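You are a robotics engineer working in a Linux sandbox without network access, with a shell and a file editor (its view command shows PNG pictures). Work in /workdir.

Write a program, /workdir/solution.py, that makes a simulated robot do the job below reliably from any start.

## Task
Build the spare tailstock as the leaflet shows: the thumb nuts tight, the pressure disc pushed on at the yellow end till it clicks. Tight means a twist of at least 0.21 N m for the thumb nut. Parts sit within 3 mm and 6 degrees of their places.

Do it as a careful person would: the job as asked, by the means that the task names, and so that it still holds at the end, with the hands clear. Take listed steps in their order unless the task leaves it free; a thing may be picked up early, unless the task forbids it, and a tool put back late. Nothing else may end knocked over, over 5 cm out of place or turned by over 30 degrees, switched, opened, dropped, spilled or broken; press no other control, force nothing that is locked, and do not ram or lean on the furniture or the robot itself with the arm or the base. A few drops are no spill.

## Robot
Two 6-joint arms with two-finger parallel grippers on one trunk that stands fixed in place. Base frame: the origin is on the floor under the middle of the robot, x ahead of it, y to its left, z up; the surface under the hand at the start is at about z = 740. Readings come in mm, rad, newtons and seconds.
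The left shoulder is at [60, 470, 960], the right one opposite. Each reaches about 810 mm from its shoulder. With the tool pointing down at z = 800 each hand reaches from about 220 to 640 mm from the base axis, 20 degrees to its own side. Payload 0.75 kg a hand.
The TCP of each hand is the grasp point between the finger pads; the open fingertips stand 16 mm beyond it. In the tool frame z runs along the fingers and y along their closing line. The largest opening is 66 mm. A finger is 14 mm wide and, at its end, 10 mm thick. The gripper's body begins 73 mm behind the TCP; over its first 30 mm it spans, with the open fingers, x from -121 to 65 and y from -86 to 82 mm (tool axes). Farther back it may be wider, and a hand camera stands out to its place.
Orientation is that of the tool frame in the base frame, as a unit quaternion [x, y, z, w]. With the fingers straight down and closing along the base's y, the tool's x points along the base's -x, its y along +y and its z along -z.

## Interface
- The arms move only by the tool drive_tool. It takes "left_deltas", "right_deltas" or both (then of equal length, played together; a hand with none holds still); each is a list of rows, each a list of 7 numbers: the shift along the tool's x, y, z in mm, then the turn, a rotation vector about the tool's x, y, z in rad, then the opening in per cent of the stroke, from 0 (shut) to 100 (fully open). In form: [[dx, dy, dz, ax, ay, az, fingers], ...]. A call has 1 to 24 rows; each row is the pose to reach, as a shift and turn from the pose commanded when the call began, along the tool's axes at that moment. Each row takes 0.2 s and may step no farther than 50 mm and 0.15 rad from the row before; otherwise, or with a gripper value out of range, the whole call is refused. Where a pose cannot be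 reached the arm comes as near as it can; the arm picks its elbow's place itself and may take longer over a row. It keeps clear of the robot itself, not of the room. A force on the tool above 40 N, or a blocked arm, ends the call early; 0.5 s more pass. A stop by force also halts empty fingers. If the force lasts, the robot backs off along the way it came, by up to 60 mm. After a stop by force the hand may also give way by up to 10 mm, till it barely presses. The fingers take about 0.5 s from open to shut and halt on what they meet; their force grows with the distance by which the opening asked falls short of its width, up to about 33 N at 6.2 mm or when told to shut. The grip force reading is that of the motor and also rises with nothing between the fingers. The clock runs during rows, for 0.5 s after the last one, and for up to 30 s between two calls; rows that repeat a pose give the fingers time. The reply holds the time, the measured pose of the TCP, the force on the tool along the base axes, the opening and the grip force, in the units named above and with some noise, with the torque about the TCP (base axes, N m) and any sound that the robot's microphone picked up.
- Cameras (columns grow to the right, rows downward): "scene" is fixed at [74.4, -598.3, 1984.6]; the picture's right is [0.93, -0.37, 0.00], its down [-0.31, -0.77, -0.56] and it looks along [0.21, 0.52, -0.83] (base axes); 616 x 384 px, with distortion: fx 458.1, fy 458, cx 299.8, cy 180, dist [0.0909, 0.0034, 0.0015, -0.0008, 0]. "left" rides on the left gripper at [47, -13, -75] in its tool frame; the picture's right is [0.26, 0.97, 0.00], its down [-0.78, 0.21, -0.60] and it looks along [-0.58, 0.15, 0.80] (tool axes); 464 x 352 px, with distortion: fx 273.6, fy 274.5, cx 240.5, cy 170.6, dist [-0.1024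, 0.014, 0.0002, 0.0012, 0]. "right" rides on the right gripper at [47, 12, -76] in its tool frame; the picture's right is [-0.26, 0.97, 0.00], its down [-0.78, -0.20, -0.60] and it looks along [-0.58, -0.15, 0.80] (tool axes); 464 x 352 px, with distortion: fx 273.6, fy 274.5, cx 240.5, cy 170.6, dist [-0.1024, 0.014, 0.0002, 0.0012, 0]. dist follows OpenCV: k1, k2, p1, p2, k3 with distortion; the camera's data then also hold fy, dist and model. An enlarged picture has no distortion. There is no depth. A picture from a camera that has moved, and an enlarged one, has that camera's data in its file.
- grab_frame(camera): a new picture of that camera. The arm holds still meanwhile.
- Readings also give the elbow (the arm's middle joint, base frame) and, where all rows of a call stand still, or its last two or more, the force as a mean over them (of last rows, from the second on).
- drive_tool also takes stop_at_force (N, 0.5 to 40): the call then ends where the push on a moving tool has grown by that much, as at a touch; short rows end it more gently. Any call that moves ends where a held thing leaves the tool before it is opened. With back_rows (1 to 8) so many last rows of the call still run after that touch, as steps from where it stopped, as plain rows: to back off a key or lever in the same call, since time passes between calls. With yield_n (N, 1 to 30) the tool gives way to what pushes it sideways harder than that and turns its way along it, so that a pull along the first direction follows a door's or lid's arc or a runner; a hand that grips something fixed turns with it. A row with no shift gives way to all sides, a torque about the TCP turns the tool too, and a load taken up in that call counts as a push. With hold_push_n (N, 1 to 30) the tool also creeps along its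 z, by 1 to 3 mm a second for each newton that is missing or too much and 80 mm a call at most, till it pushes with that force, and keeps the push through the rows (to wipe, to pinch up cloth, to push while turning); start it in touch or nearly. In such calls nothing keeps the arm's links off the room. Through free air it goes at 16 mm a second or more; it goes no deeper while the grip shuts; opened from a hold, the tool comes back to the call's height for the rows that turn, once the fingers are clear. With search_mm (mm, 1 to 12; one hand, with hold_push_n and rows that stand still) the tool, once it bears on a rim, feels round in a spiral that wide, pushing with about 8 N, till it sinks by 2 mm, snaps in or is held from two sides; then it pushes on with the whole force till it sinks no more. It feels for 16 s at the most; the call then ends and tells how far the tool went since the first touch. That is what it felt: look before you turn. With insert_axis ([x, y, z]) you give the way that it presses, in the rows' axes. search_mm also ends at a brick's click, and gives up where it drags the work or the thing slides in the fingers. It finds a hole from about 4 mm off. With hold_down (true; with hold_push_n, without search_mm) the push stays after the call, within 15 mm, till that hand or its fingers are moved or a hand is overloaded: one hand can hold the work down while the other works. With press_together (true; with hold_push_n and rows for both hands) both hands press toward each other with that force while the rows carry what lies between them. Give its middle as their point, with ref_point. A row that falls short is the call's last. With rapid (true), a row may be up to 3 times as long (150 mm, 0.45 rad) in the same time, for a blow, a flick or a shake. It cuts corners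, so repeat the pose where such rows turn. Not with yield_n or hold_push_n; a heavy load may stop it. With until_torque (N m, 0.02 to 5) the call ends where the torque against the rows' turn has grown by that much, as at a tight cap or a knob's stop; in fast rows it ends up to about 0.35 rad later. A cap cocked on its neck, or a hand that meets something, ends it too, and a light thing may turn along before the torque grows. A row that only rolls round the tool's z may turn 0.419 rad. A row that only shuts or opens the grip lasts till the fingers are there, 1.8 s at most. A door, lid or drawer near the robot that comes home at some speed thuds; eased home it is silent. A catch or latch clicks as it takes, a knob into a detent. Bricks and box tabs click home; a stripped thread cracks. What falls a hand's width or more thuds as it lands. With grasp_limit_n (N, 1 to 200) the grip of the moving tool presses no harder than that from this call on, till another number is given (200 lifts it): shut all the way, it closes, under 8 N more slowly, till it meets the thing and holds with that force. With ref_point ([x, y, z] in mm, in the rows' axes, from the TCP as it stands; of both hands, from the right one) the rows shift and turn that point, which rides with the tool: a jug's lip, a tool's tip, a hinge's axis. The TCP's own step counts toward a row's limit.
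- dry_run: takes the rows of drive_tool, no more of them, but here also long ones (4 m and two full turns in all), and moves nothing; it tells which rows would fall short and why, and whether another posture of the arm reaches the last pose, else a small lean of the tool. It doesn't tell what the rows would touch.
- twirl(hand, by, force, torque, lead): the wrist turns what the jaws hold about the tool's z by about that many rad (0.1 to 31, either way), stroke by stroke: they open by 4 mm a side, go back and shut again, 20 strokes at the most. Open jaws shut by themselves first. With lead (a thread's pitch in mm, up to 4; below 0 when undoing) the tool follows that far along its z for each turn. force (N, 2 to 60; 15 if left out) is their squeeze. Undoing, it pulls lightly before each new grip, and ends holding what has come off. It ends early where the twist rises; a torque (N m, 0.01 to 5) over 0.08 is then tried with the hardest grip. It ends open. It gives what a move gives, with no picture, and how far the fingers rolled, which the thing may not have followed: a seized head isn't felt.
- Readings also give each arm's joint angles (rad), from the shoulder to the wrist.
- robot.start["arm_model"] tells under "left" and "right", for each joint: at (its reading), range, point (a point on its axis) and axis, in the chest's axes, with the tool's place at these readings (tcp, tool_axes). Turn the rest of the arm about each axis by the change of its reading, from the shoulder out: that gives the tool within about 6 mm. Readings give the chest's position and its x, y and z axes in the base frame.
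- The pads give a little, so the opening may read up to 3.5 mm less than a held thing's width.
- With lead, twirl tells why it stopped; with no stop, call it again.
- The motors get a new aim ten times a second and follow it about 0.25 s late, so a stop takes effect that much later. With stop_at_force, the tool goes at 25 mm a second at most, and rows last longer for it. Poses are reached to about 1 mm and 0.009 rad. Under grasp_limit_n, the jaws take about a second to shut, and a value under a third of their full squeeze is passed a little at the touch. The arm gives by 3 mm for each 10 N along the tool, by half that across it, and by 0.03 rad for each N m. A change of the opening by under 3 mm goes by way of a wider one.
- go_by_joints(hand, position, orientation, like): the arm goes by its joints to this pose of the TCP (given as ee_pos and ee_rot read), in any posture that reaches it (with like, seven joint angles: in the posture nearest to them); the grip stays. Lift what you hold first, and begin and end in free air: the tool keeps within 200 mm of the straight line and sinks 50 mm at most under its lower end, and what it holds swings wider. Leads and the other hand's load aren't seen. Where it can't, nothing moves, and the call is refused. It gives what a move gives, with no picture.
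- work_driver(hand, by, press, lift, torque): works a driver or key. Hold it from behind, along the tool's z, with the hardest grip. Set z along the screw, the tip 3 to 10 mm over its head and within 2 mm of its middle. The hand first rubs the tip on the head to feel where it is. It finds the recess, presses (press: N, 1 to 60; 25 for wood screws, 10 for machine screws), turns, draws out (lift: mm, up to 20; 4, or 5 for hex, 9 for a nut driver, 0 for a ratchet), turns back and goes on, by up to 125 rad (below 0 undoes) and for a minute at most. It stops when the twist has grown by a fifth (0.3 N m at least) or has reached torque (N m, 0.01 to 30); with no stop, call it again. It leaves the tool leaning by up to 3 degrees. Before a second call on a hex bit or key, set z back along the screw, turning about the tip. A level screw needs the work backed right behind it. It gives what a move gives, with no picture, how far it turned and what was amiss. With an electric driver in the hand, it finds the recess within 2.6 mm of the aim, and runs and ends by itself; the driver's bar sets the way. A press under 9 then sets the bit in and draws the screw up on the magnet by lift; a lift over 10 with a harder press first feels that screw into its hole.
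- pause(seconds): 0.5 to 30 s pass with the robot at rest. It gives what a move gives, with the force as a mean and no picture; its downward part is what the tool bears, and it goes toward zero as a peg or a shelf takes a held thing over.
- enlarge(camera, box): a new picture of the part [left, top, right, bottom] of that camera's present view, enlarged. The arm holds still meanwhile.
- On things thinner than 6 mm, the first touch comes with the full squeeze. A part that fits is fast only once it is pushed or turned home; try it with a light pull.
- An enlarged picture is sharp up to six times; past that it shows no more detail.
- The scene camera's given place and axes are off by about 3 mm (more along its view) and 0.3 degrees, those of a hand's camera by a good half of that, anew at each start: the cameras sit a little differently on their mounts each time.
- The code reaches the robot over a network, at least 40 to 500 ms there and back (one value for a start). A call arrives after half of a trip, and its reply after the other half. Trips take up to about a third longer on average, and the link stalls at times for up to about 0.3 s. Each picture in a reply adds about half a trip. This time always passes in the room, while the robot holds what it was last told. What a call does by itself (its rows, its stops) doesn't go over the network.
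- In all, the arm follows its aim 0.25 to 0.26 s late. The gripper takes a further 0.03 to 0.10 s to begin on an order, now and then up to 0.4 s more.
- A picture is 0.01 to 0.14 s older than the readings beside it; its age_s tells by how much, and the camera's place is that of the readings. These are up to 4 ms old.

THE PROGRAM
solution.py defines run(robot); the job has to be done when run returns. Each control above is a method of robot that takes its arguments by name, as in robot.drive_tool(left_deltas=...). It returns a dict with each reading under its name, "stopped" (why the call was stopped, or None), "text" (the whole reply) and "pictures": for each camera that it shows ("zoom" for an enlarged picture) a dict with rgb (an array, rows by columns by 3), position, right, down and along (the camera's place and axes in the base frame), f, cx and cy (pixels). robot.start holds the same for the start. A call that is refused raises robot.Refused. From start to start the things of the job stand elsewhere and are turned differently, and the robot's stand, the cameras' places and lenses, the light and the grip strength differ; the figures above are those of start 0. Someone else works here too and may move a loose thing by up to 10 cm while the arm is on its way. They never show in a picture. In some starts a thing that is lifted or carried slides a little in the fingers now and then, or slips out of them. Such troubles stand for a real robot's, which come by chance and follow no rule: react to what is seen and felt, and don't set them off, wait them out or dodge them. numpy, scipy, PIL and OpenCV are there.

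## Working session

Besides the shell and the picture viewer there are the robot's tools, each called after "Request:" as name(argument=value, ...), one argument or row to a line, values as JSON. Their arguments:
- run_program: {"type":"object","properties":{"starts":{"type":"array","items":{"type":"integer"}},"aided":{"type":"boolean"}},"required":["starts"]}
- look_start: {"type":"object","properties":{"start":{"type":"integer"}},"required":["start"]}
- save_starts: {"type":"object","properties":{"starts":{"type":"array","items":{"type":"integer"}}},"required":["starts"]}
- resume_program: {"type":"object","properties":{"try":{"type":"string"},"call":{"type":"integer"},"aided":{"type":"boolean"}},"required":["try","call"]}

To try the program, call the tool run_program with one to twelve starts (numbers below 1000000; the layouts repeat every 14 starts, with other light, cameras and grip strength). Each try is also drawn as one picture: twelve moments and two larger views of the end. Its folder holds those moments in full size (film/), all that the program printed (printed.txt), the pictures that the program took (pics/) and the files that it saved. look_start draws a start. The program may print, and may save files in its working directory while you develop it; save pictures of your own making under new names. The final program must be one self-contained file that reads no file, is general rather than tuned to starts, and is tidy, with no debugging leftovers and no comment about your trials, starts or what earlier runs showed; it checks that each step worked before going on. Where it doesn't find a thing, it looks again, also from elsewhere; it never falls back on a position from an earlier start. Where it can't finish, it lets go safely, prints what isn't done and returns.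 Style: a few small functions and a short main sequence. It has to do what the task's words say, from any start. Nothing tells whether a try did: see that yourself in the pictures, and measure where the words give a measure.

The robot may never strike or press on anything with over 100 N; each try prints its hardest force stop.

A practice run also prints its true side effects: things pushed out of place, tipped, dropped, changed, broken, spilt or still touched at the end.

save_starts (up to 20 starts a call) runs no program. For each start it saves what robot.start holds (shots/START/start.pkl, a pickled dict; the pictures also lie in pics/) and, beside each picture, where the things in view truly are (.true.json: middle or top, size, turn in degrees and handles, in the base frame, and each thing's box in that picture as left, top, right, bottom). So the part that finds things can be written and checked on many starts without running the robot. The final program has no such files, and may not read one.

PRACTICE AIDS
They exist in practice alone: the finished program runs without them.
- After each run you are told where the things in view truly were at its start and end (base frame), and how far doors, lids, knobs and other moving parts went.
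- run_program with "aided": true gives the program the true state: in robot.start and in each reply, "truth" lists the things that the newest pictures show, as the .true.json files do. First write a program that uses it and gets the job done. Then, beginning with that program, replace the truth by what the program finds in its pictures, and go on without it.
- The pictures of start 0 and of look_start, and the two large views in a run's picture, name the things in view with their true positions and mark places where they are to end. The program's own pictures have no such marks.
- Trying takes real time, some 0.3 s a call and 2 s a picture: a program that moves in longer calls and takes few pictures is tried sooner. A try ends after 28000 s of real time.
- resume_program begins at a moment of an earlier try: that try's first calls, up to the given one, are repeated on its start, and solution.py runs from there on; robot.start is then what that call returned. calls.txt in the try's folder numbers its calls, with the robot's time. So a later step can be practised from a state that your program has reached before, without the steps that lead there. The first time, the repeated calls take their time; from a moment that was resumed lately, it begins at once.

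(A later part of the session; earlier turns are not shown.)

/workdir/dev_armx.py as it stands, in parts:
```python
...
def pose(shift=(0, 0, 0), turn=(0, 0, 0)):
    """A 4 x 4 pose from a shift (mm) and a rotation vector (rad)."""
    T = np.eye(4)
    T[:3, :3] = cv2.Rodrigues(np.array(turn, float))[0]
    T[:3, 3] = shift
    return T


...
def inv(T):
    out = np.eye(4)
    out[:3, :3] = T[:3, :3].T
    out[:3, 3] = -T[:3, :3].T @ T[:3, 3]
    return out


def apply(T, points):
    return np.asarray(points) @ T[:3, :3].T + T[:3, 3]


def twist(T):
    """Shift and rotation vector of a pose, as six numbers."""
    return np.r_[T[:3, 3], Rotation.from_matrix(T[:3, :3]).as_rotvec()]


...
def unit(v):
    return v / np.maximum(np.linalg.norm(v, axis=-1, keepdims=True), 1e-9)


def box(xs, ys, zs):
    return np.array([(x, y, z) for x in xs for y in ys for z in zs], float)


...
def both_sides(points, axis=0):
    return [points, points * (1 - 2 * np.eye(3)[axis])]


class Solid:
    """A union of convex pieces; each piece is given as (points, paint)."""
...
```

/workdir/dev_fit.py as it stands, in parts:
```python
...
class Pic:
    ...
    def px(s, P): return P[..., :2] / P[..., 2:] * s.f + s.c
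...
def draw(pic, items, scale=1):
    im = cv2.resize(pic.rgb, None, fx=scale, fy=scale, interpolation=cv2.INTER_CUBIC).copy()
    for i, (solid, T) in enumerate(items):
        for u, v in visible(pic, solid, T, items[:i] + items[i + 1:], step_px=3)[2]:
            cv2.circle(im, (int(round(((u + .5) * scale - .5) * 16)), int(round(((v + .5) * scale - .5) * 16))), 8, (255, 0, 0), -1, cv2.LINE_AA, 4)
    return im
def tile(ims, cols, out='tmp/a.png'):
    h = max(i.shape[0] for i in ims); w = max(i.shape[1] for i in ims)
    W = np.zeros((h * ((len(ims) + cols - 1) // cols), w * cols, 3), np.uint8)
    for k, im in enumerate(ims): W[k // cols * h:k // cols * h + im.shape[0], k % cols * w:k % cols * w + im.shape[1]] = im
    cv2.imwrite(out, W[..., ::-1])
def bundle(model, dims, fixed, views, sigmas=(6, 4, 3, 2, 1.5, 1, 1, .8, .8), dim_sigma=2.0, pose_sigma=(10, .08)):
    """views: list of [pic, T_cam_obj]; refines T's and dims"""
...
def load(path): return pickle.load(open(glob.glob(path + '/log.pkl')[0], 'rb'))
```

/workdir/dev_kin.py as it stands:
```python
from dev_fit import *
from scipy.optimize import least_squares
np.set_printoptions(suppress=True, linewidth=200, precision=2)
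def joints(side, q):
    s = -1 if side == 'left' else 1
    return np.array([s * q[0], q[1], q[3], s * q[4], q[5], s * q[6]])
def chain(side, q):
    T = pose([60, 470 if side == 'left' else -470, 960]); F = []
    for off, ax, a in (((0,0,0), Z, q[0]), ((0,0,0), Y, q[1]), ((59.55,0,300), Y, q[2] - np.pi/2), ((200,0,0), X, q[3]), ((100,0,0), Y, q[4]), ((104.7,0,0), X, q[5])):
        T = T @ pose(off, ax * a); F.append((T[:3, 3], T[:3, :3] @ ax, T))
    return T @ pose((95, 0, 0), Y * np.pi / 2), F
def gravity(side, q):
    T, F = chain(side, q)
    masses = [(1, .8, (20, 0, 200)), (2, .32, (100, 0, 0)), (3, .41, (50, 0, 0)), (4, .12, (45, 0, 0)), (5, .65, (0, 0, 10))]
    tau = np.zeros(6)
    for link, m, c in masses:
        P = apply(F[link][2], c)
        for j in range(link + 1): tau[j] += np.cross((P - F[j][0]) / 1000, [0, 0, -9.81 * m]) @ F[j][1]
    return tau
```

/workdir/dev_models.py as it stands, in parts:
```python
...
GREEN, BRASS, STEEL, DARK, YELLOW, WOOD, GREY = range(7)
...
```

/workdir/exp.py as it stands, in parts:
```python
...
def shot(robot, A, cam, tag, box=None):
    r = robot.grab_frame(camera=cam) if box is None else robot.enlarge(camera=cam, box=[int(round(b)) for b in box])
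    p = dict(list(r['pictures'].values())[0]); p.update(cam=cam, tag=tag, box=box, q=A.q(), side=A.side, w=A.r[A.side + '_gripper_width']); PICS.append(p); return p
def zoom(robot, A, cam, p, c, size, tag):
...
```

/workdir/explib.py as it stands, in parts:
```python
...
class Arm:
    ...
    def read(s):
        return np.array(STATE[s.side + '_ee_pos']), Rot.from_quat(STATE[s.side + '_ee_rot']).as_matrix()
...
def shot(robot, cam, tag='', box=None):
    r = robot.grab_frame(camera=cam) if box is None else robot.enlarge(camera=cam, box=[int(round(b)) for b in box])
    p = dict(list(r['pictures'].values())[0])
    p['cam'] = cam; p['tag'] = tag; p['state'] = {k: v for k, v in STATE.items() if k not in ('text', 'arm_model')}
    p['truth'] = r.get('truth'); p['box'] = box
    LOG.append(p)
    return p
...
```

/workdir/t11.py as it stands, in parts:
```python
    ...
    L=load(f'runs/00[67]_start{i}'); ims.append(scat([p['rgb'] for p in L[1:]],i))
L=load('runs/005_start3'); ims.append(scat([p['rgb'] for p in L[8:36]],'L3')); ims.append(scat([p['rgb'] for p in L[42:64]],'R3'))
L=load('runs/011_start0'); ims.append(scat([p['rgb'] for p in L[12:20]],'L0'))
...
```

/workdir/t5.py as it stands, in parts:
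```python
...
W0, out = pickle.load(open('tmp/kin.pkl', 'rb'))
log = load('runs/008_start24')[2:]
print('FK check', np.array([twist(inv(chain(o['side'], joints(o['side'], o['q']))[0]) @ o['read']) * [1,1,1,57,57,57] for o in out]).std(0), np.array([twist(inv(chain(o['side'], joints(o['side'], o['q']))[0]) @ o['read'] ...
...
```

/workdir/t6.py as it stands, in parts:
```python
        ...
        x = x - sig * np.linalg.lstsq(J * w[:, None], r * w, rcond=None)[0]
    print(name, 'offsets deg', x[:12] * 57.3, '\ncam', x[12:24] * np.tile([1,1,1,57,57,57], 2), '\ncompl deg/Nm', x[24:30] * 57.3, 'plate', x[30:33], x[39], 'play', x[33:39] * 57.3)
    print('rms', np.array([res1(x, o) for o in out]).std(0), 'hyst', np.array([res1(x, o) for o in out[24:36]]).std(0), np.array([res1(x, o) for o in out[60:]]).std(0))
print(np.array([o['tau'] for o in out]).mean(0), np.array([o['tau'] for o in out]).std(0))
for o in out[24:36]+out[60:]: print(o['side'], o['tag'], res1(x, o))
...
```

View /workdir/tmp/a.png

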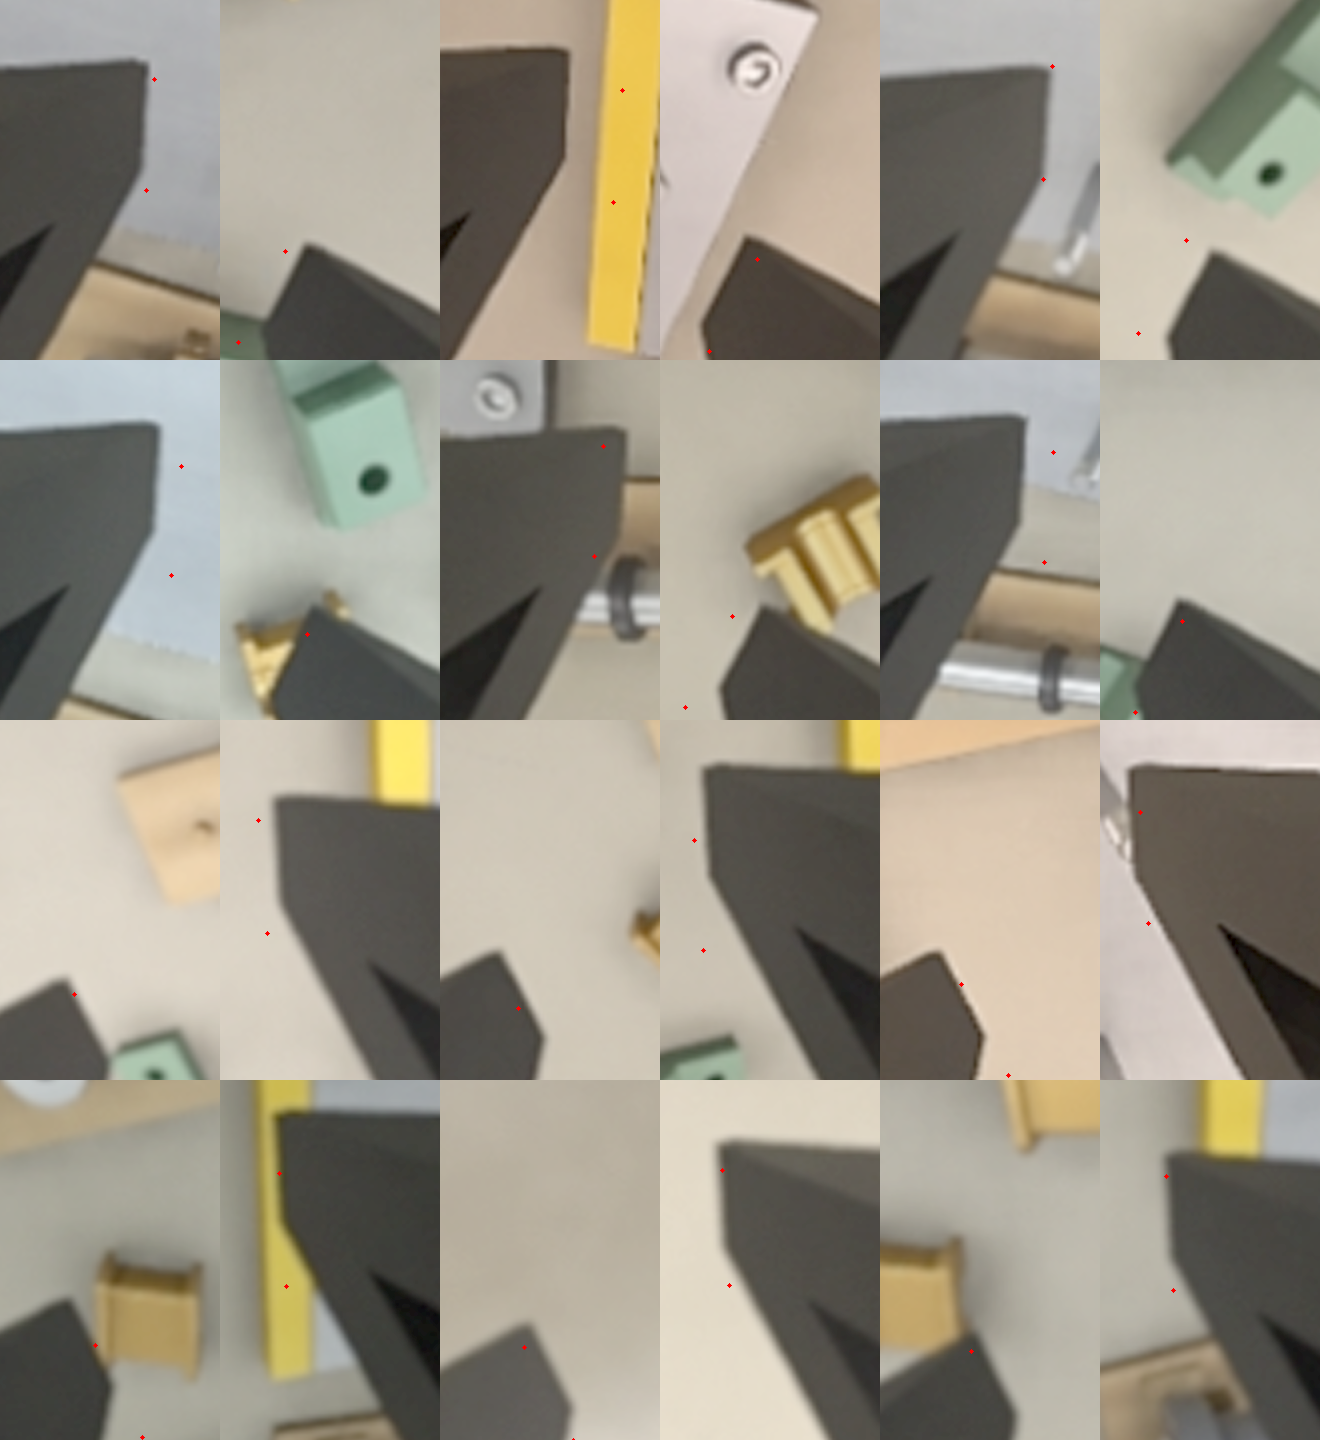

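```bash
cd /workdir && cat > t12.py <<'EOF'
from dev_fit import *
np.set_printoptions(precision=2, suppress=True, linewidth=200)
MOUNT={'left':pose([47.0,-12.4,-76.9],[-0.5441,-0.4183,1.264]),'right':pose([47.0,12.2,-74.9],[-0.4481,-0.5821,1.7594])}
def finger(d):
    a=np.vstack([box((d['xa'],d['xb']),(d['y0'],d['t0']),(16,)), box((d['xa2'],d['xb2']),(d['y2'],d['t2']),(-36,))])
    return [a]
def model(d,w=33.):
    return [(s,DARK) for p in finger(d) for s in both_sides(p+[0,w,0],1)]
D=dict(xa=-4.5,xb=6.5,y0=0.3,t0=1.5,xa2=-22,xb2=21,y2=4.5,t2=23)
S=Solid(model(D)); views=[]
for side in MOUNT:
    for i in range(14):
        st=pickle.load(open(f'shots/{i}/start.pkl','rb')); p=Pic(st['pictures'][side]); p.black[:]=0; p.black[260:]=1; p.black[:,:40]=1; p.black[:,-40:]=1
        p.img=cv2.GaussianBlur(np.clip(p.rgb.astype('f4').max(2,keepdims=True).repeat(3,2),45,110)/200,(0,0),.6)
        views.append([p,inv(MOUNT[side])])
d=bundle(model,D,['t0'],views,sigmas=(6,5,4,3,2,1.5,1,1),pose_sigma=(1.2,.003))
S=Solid(model(d))
print(np.array([twist(inv(MOUNT['left' if k<14 else 'right'])@inv(T)) for k,(p,T) in enumerate(views)]).reshape(2,14,6).mean(1)*[1,1,1,57,57,57])
print(np.array([twist(inv(MOUNT['left' if k<14 else 'right'])@inv(T)) for k,(p,T) in enumerate(views)]).reshape(2,14,6).std(1)*[1,1,1,57,57,57])
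for p,T in views: p.black[:]=0
ims=[draw(p,[(S,T)],1.5) for p,T in (views[3],views[17])]
M=load('runs/005_start3')
for k,w in ((2,8.25),(3,8.25),(4,16.5),(5,16.5)):
    p=Pic(M[k]); p.black[:]=0; p.rgb=(255*(p.rgb/255)**.6).astype('u1'); ims.append(draw(p,[(Solid(model(d,w)),views[3 if k%2==0 else 17][1])],1.5))
tile(ims,2)
EOF
python3 t12.py
```

```text
rms,w [[0.66, 0.39], [0.63, 0.4], [0.65, 0.41], [0.66, 0.39], [0.74, 0.41], [0.71, 0.39], [0.58, 0.4], [0.62, 0.4], [0.6, 0.39], [0.68, 0.4], [0.66, 0.42], [0.7, 0.39], [0.68, 0.4], [0.7, 0.42], [0.74, 0.39], [0.64, 0.39], [0.67, 0.41], [0.72, 0.38], [0.72, 0.4], [0.75, 0.39], [0.74, 0.4], [0.66, 0.4], [0.65, 0.41], [0.63, 0.39], [0.65, 0.4], [0.71, 0.4], [0.64, 0.39], [0.68, 0.4]]
{'xa': (-1.89, 0.27), 'xb': (7.86, 0.23), 'y0': (0.72, 0.07), 'xa2': (-6.88, 0.31), 'xb2': (24.51, 0.24), 'y2': (-1.68, 0.14), 't2': (-3.46, 0.12)}
[[-0.42 -0.02  0.14  0.02  0.02 -0.1 ]
 [-0.01  1.26 -0.9   0.01 -0.03  0.07]]
[[1.11 0.78 1.87 0.05 0.04 0.04]
 [0.92 0.9  1.77 0.08 0.03 0.04]]
```

View /workdir/tmp/a.png

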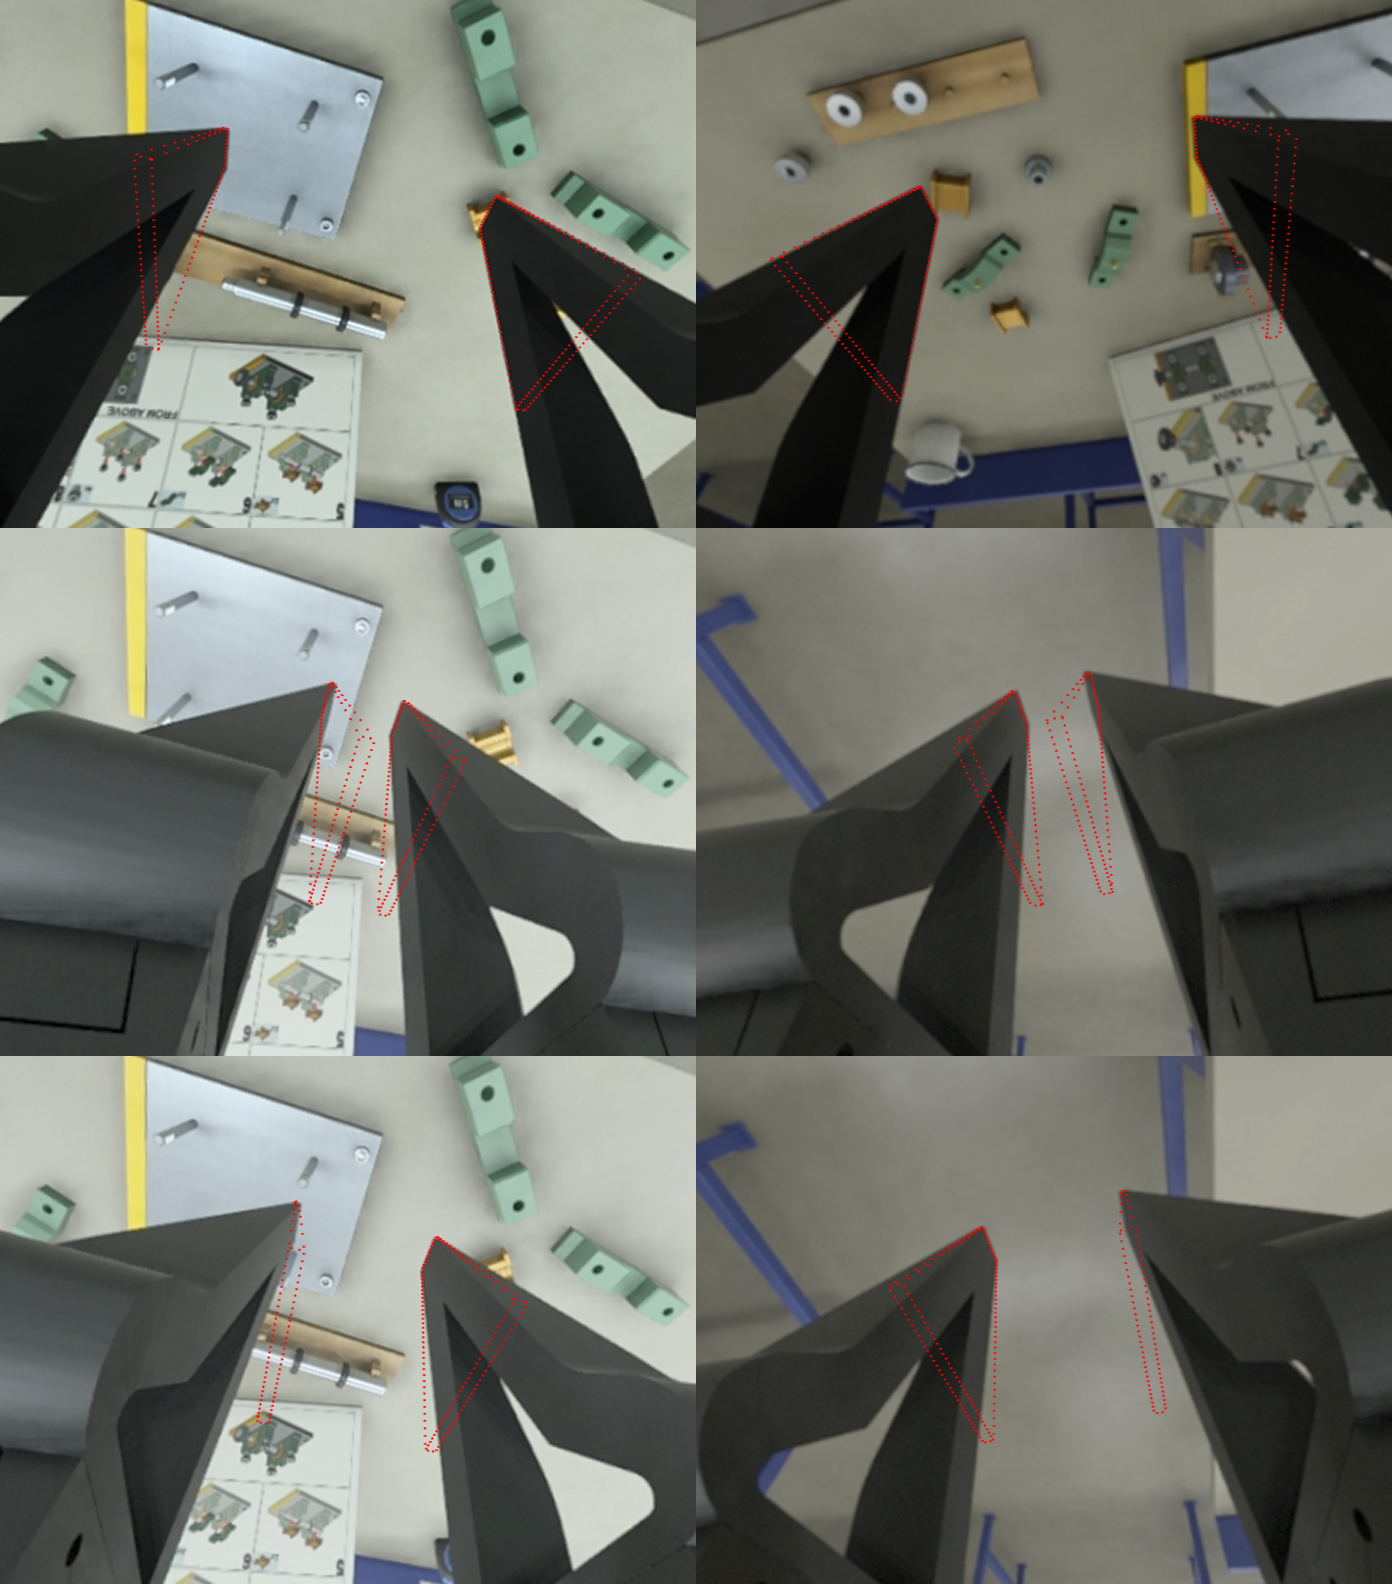

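```bash
cd /workdir && cat > t12.py <<'EOF'
from dev_fit import *
from scipy.optimize import least_squares
np.set_printoptions(precision=2, suppress=True, linewidth=200)
MOUNT={'left':pose([47.0,-12.4,-76.9],[-0.5441,-0.4183,1.264]),'right':pose([47.0,12.2,-74.9],[-0.4481,-0.5821,1.7594])}
names='xa xb z t0 xa2 xb2 y2 t2 y0'.split(); d0=np.array([-3.8,6.8,16,1.2,-18,18,3.5,18,0]); sd=np.array([2,2,2,1,4,4,2,3,.2])
def lines(d,w):
    xa,xb,z,t0,xa2,xb2,y2,t2,y0=d; out=[]
    for s in (1,-1):
        for a,b,t in (((xb,t0,z),(xb2,t2,-25),np.linspace(.06,.7,10)),((xb,y0,z),(xa,y0,z),np.linspace(.2,.8,6)),((xa,y0,z),(xa2,y2,-25),np.linspace(.06,.8,10))):
            a=(np.array(a)+[0,w,0])*[1,s,1]; b=(np.array(b)+[0,w,0])*[1,s,1]
            out.append(np.c_[a+(b-a)*t[:,None],np.tile((b-a)*s,(len(t),1))])
    return np.vstack(out)
V=[]
for k,side in enumerate(MOUNT):
    for i in range(14):
        st=pickle.load(open(f'shots/{i}/start.pkl','rb')); V.append((Pic(st['pictures'][side]),k*14+i,33.))
M=load('runs/005_start3')
for k in (2,3,4,5): V.append((Pic(M[k]),3+14*(k%2),M[k]['state'][('left','right')[k%2]+'_gripper_width']/2))
def proj(x,v):
    p,j,w=v; T=inv(pose(x[9+6*j:12+6*j])@MOUNT['left' if j<14 else 'right']@pose(turn=x[12+6*j:15+6*j])); L=lines(x[:9],w)
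    a=p.px(apply(T,L[:,:3])); b=p.px(apply(T,L[:,:3]+.01*L[:,3:])); t=unit(b-a); return a,t[:,::-1]*[1,-1]
x=np.r_[d0,np.zeros(168)]; x0=x.copy(); sig=np.r_[sd,np.tile([1.2]*3+[.003]*3,28)]
for R in (22,10,5,3):
    obs=[]
    for v in V:
        uv,n=proj(x,v); s=np.arange(-R,R+.1,.25); g=(uv[:,None]+s[None,:,None]*n[:,None]).astype('f4')
        im=cv2.GaussianBlur(np.clip(v[0].rgb.max(2).astype('f4'),0,255 if R<6 else 80),(0,0),.7)
        pr=cv2.remap(im,g[...,0],g[...,1],cv2.INTER_CUBIC); dv=(pr[:,4:]-pr[:,:-4]); sg=np.sign(dv.sum()); k=(dv*sg).argmax(1)
        obs.append((uv+s[k+2][:,None]*n,n))
    f=lambda x:np.r_[np.concatenate([np.sum((proj(x,v)[0]-o)*n,1) for v,(o,n) in zip(V,obs)])/.6,(x-x0)/sig]
    sp=np.zeros((len(V)*52+177,177),bool); sp[:len(V)*52,:9]=1; sp[len(V)*52:]=np.eye(177)
    for k,v in enumerate(V): sp[k*52:k*52+52,9+6*v[1]:15+6*v[1]]=1
    x=least_squares(f,x,jac_sparsity=sp,x_scale=sig,loss='soft_l1',max_nfev=12).x
    print(dict(zip(names,x[:9].round(2).tolist())),np.median(abs(f(x)[:-177]))*.6)
print(x[9:].reshape(2,14,6).mean(1),x[9:].reshape(2,14,6).std(1))
ims=[]
for v in (V[3],V[17],V[28],V[31]):
    im=cv2.resize((255*(v[0].rgb/255)**.6).astype('u1'),None,fx=1.5,fy=1.5)
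    for u in proj(x,v)[0]: cv2.circle(im,tuple(((u+.5)*1.5-.5).round().astype(int)),1,(255,0,0),-1)
    ims.append(im)
tile(ims,2)
EOF
python3 t12.py
```

```text
{'xa': -0.95, 'xb': 2.51, 'z': 14.86, 't0': 2.18, 'xa2': -15.62, 'xb2': 17.27, 'y2': 4.21, 't2': 22.3, 'y0': 0.21} 1.0256420956887446
{'xa': -1.41, 'xb': 1.31, 'z': 16.32, 't0': 6.28, 'xa2': -15.17, 'xb2': 17.49, 'y2': 3.99, 't2': 25.96, 'y0': 0.55} 0.6909207345881482
{'xa': -1.49, 'xb': 0.82, 'z': 16.41, 't0': 8.81, 'xa2': -15.58, 'xb2': 18.23, 'y2': 3.92, 't2': 21.65, 'y0': 0.25} 0.5860587927212781
{'xa': -1.25, 'xb': 0.62, 'z': 15.87, 't0': 11.21, 'xa2': -15.29, 'xb2': 18.75, 'y2': 3.84, 't2': 18.74, 'y0': 0.11} 0.4730015268999864
[[ 0.05 -0.59  0.87  0.    0.   -0.  ]
 [ 0.07  0.15 -0.53  0.   -0.    0.  ]] [[1.4  1.01 1.76 0.   0.   0.  ]
 [1.41 1.28 2.13 0.   0.01 0.  ]]
```

View /workdir/tmp/a.png

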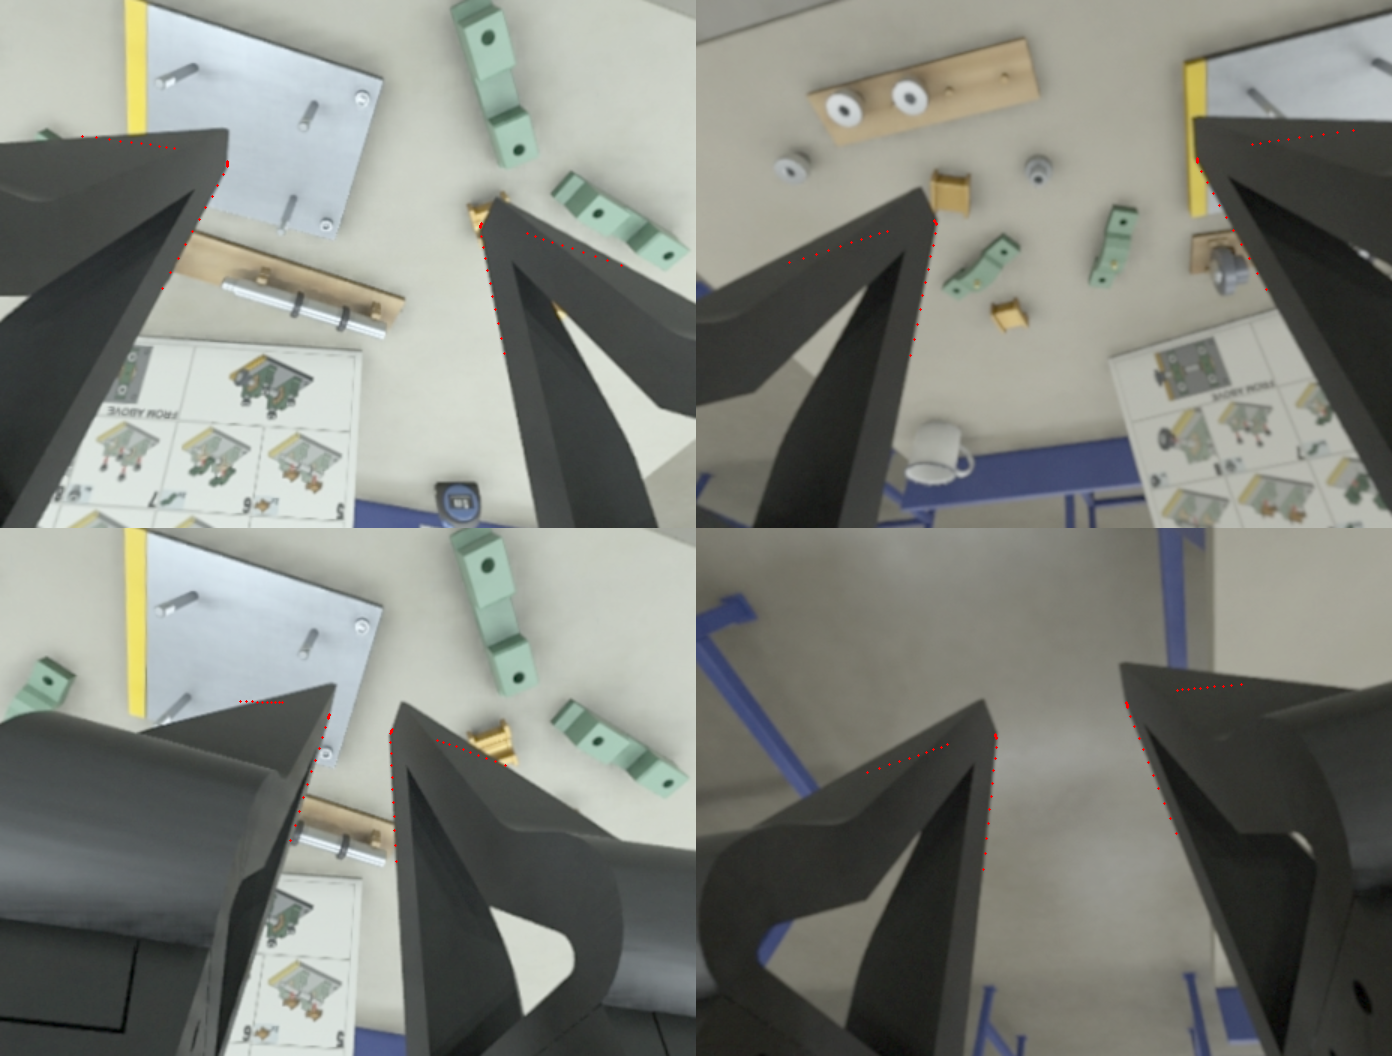

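```bash
cd /workdir && sed -i 's/((xb,t0,z),(xb2,t2,-25),np.linspace(.06,.7,10))/((xb2,t2,-25),(xb,t0,z),np.linspace(.3,.94,10))/' t12.py && python3 t12.py
```

```text
{'xa': -0.91, 'xb': 8.47, 'z': 14.81, 't0': 1.88, 'xa2': -15.26, 'xb2': 16.61, 'y2': 3.99, 't2': 19.6, 'y0': 0.15} 0.48400551743499576
{'xa': -1.18, 'xb': 7.87, 'z': 15.47, 't0': 3.12, 'xa2': -15.28, 'xb2': 16.54, 'y2': 3.95, 't2': 19.51, 'y0': 0.27} 0.1536488819376422
{'xa': -1.28, 'xb': 8.38, 'z': 15.57, 't0': 2.44, 'xa2': -15.74, 'xb2': 16.67, 'y2': 3.9, 't2': 19.67, 'y0': -0.02} 0.13247799770340368
{'xa': -1.32, 'xb': 8.38, 'z': 15.62, 't0': 2.43, 'xa2': -15.75, 'xb2': 16.58, 'y2': 3.91, 't2': 19.95, 'y0': -0.01} 0.13189850273467466
[[ 0.03 -0.35  1.34 -0.   -0.   -0.  ]
 [-0.21 -0.04 -0.81 -0.   -0.    0.  ]] [[1.28 1.21 1.79 0.   0.   0.  ]
 [1.35 0.83 1.87 0.   0.   0.  ]]
```

View /workdir/tmp/a.png

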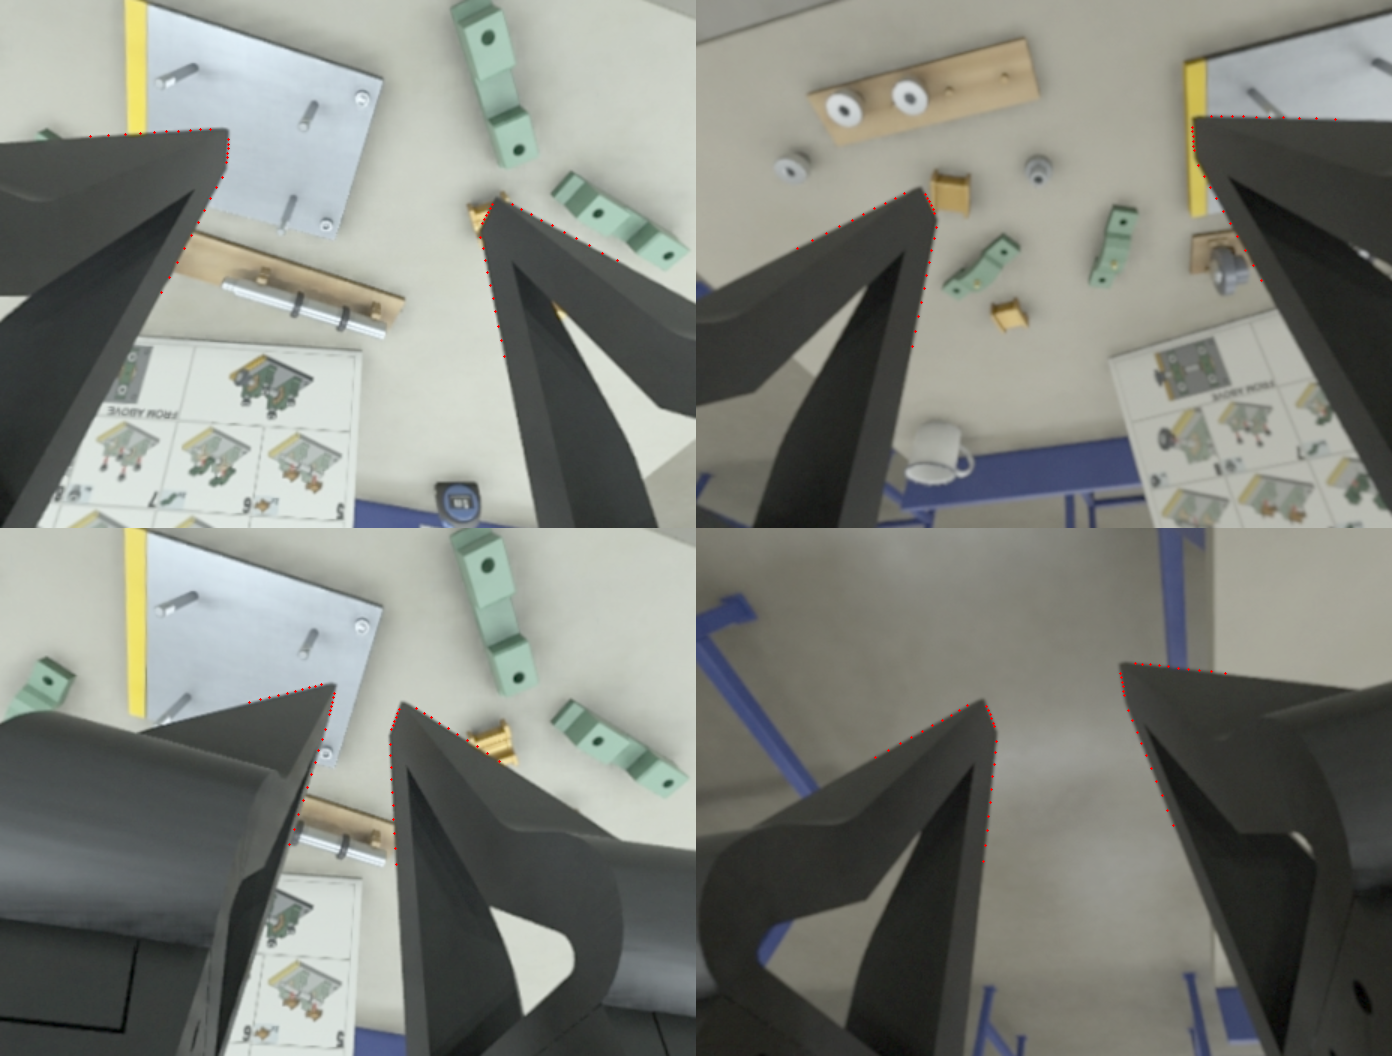

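```bash
cd /workdir && python3 t6.py 2>&1 | head -12; python3 - <<'EOF'
import re
s=open('/workdir/t12.py').read()
s=s[:s.index('V=[]')]
exec(s)
d=np.array([-1.32,8.38,15.62,2.43,-15.75,16.58,3.91,19.95,0])
L=load('runs/008_start24')
for side in MOUNT:
    ps=[p for p in L if p['cam']==side and p['box'] is None][:30:6]
    for p in ps:
        P=Pic(p); w=p['state'][side+'_gripper_width']/2
        def proj(x):
            T=inv(pose(x)@MOUNT[side]); Ls=lines(d,w); a=P.px(apply(T,Ls[:,:3])); b=P.px(apply(T,Ls[:,:3]+.01*Ls[:,3:])); return a,unit(b-a)[:,::-1]*[1,-1]
        x=np.zeros(3)
        for R in (15,6,3):
            uv,n=proj(x); s=np.arange(-R,R+.1,.25); g=(uv[:,None]+s[None,:,None]*n[:,None]).astype('f4')
            im=cv2.GaussianBlur(np.clip(P.rgb.max(2).astype('f4'),0,255 if R<6 else 80),(0,0),.7)
            pr=cv2.remap(im,g[...,0],g[...,1],cv2.INTER_CUBIC); dv=(pr[:,4:]-pr[:,:-4]); k=(dv*np.sign(dv.sum())).argmax(1); o=uv+s[k+2][:,None]*n
            x=least_squares(lambda x:np.sum((proj(x)[0]-o)*n,1)/.3,x,loss='soft_l1').x
        print(side,w,x+MOUNT[side][:3,3])
mount = {'left': pose([46.68, -12.57, -76.84], [-0.5442, -0.4186, 1.2635]), 'right': pose([46.86, 12.23, -74.83], [-0.4492, -0.5828, 1.7575])}
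import subprocess
src=open('/workdir/t6.py').read().split('print(np.array([o[')[0].replace("print(name","(name").replace("print('rms'","('rms'")
g={}; exec(src,g); x=g['x']
for k,side in enumerate(mount): print(side,'kin',(mount[side]@pose(x[12+k*6:15+k*6]))[:3,3])
st=pickle.load(open('shots/0/start.pkl','rb')); print(st['arm_model']['left'])
EOF
```

```text
offsets offsets deg [-1.28  0.72 -0.46  3.87  1.82 -1.79  1.32  0.69 -0.6  -3.1   1.36 -1.17] 
cam [-2.52  0.57  2.73  0.18  0.12  0.11  0.85 -1.17 -2.41 -0.16 -0.23 -0.19] 
compl deg/Nm [ 0. -0.  0. -0.  0.  0.] plate [-12.88  -1.24   0.  ] -1.1243117081439813 play [ 0.  0. -0. -0.  0.  0.]
rms [0.79 0.91 0.84 0.28 0.22 0.22] hyst [0.46 0.87 0.75 0.17 0.13 0.15] [0.63 0.69 0.77 0.12 0.16 0.09]
compl offsets deg [-1.06  1.37 -0.83  3.85  1.89 -1.57  1.12  1.33 -0.96 -3.12  1.42 -1.38] 
cam [-2.46  0.99  2.41  0.2   0.1   0.1   0.69 -0.58 -2.54 -0.07 -0.22 -0.19] 
compl deg/Nm [ 0.   -0.05 -0.   -0.31 -0.09  2.53] plate [-10.39  -1.29   0.  ] -1.1604121357654043 play [-0.  0. -0.  0. -0.  0.]
rms [0.77 0.93 0.8  0.25 0.22 0.21] hyst [0.46 0.87 0.76 0.17 0.13 0.15] [0.63 0.69 0.77 0.12 0.16 0.09]
both offsets deg [-1.04  1.28 -0.84  3.85  1.92 -1.54  1.1   1.23 -0.96 -3.13  1.43 -1.41] 
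cam [-2.4   1.08  2.41  0.2   0.11  0.1   0.68 -0.44 -2.51 -0.04 -0.24 -0.2 ] 
compl deg/Nm [-0.   -0.05  0.01 -0.51  0.09  0.35] plate [-10.07  -1.31   0.  ] -1.0698558548615162 play [-0.    0.1  -0.07  0.04 -0.05  0.16]
rms [0.76 0.93 0.8  0.25 0.23 0.21] hyst [0.46 0.87 0.76 0.17 0.13 0.15] [0.63 0.69 0.77 0.12 0.16 0.09]
left 32.85 [ 44.68 -13.04 -73.56]
left 32.85 [ 44.63 -13.03 -73.42]
left 32.85 [ 44.62 -12.99 -73.32]
left 32.85 [ 44.66 -13.06 -73.36]
left 32.85 [ 44.64 -13.03 -73.35]
right 33.0 [ 48.6   12.21 -76.47]
right 33.0 [ 48.6   12.21 -76.55]
right 33.0 [ 48.6   12.19 -76.45]
right 33.0 [ 48.62  12.18 -76.48]
right 33.0 [ 48.59  12.2  -76.48]
left kin [ 43.84 -14.3  -75.55]
right kin [ 48.48  13.36 -76.58]Traceback (most recent call last):
  File "<stdin>", line 25, in <module>
KeyError: 'arm_model'
```

```bash
cd /workdir && python3 - <<'EOF'
import pickle,numpy as np,cv2
from dev_fit import tile, load
ims=[]
for i in range(14):
    st=pickle.load(open(f'shots/{i}/start.pkl','rb')); p=st['pictures']['scene']; print(i,np.round(p['position']),p['f'], st['left_ee_pos'], st['right_ee_pos'], st['chest position'])
    ims.append(cv2.resize(np.asarray(load(f'runs/00[67]_start{i}')[0]['rgb'],'u1'),None,fx=.75,fy=.75,interpolation=cv2.INTER_AREA))
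print(st.keys())
tile(ims,3)
EOF
```

```text
0 [  74. -598. 1985.] 458.1 [340.5, 243.2, 1052.4] [280.8, -73.5, 1055.6] [-0.4, 0.3, 959.9]
1 [ 180.  868. 1519.] 403.1 [346.8, 70.6, 984.2] [312.2, -172.0, 1074.1] [-0.5, 0.4, 959.8]
2 [ 262. -806. 1526.] 378.0 [332.3, 120.9, 1052.0] [336.6, -108.9, 983.4] [-0.6, 0.6, 960.5]
3 [-537.  821. 2142.] 535.3 [347.4, 234.7, 1033.8] [282.8, -63.2, 1045.8] [0.6, 0.3, 960.0]
4 [ -11. -539. 1764.] 505.2 [404.1, 421.7, 1023.6] [410.0, -558.9, 972.6] [0.4, -0.8, 959.3]
5 [ -92.  918. 1892.] 535.3 [329.5, 259.2, 1084.6] [348.9, -61.2, 1021.3] [-0.1, -0.0, 959.7]
6 [ 263.  908. 1461.] 403.8 [366.0, 204.2, 1028.2] [337.1, -108.7, 985.2] [0.5, 0.3, 958.7]
7 [   8. -675. 1928.] 535.3 [367.9, 200.2, 1022.8] [274.2, -95.2, 1067.4] [0.3, -0.6, 961.3]
8 [ -74.    0. 2116.] 531.1 [367.2, 339.6, 1047.5] [287.4, -32.3, 1051.4] [0.2, 1.0, 960.2]
9 [ 115.  181. 1802.] 432.3 [340.0, 99.2, 1040.0] [298.0, -192.9, 1087.5] [-0.2, 0.1, 959.3]
10 [ 149.  776. 1538.] 473.1 [277.5, 84.9, 1070.0] [307.1, -174.7, 1061.0] [0.2, 0.3, 960.1]
11 [ 190. -995. 2250.] 535.3 [295.1, 196.2, 1112.3] [336.5, -109.1, 1013.0] [-0.4, 0.0, 959.8]
12 [  -8. -538. 1949.] 535.3 [381.7, 297.7, 1032.5] [353.7, -4.8, 982.3] [0.4, 0.9, 959.3]
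13 [ -414. -1000.  2130.] 535.3 [322.6, 147.8, 1034.1] [332.1, -119.4, 986.1] [-0.2, 0.0, 960.1]
dict_keys(['stopped', 'text', 'clock', 'left_ee_pos', 'left_ee_rot', 'left_wrist_force', 'left_moment', 'left_gripper_width', 'left_finger_force', 'left_joint angles', 'left_elbow', 'right_ee_pos', 'right_ee_rot', 'right_wrist_force', 'right_moment', 'right_gripper_width', 'right_finger_force', 'right_joint angles', 'right_elbow', 'chest position', 'chest axes', 'pictures'])
```

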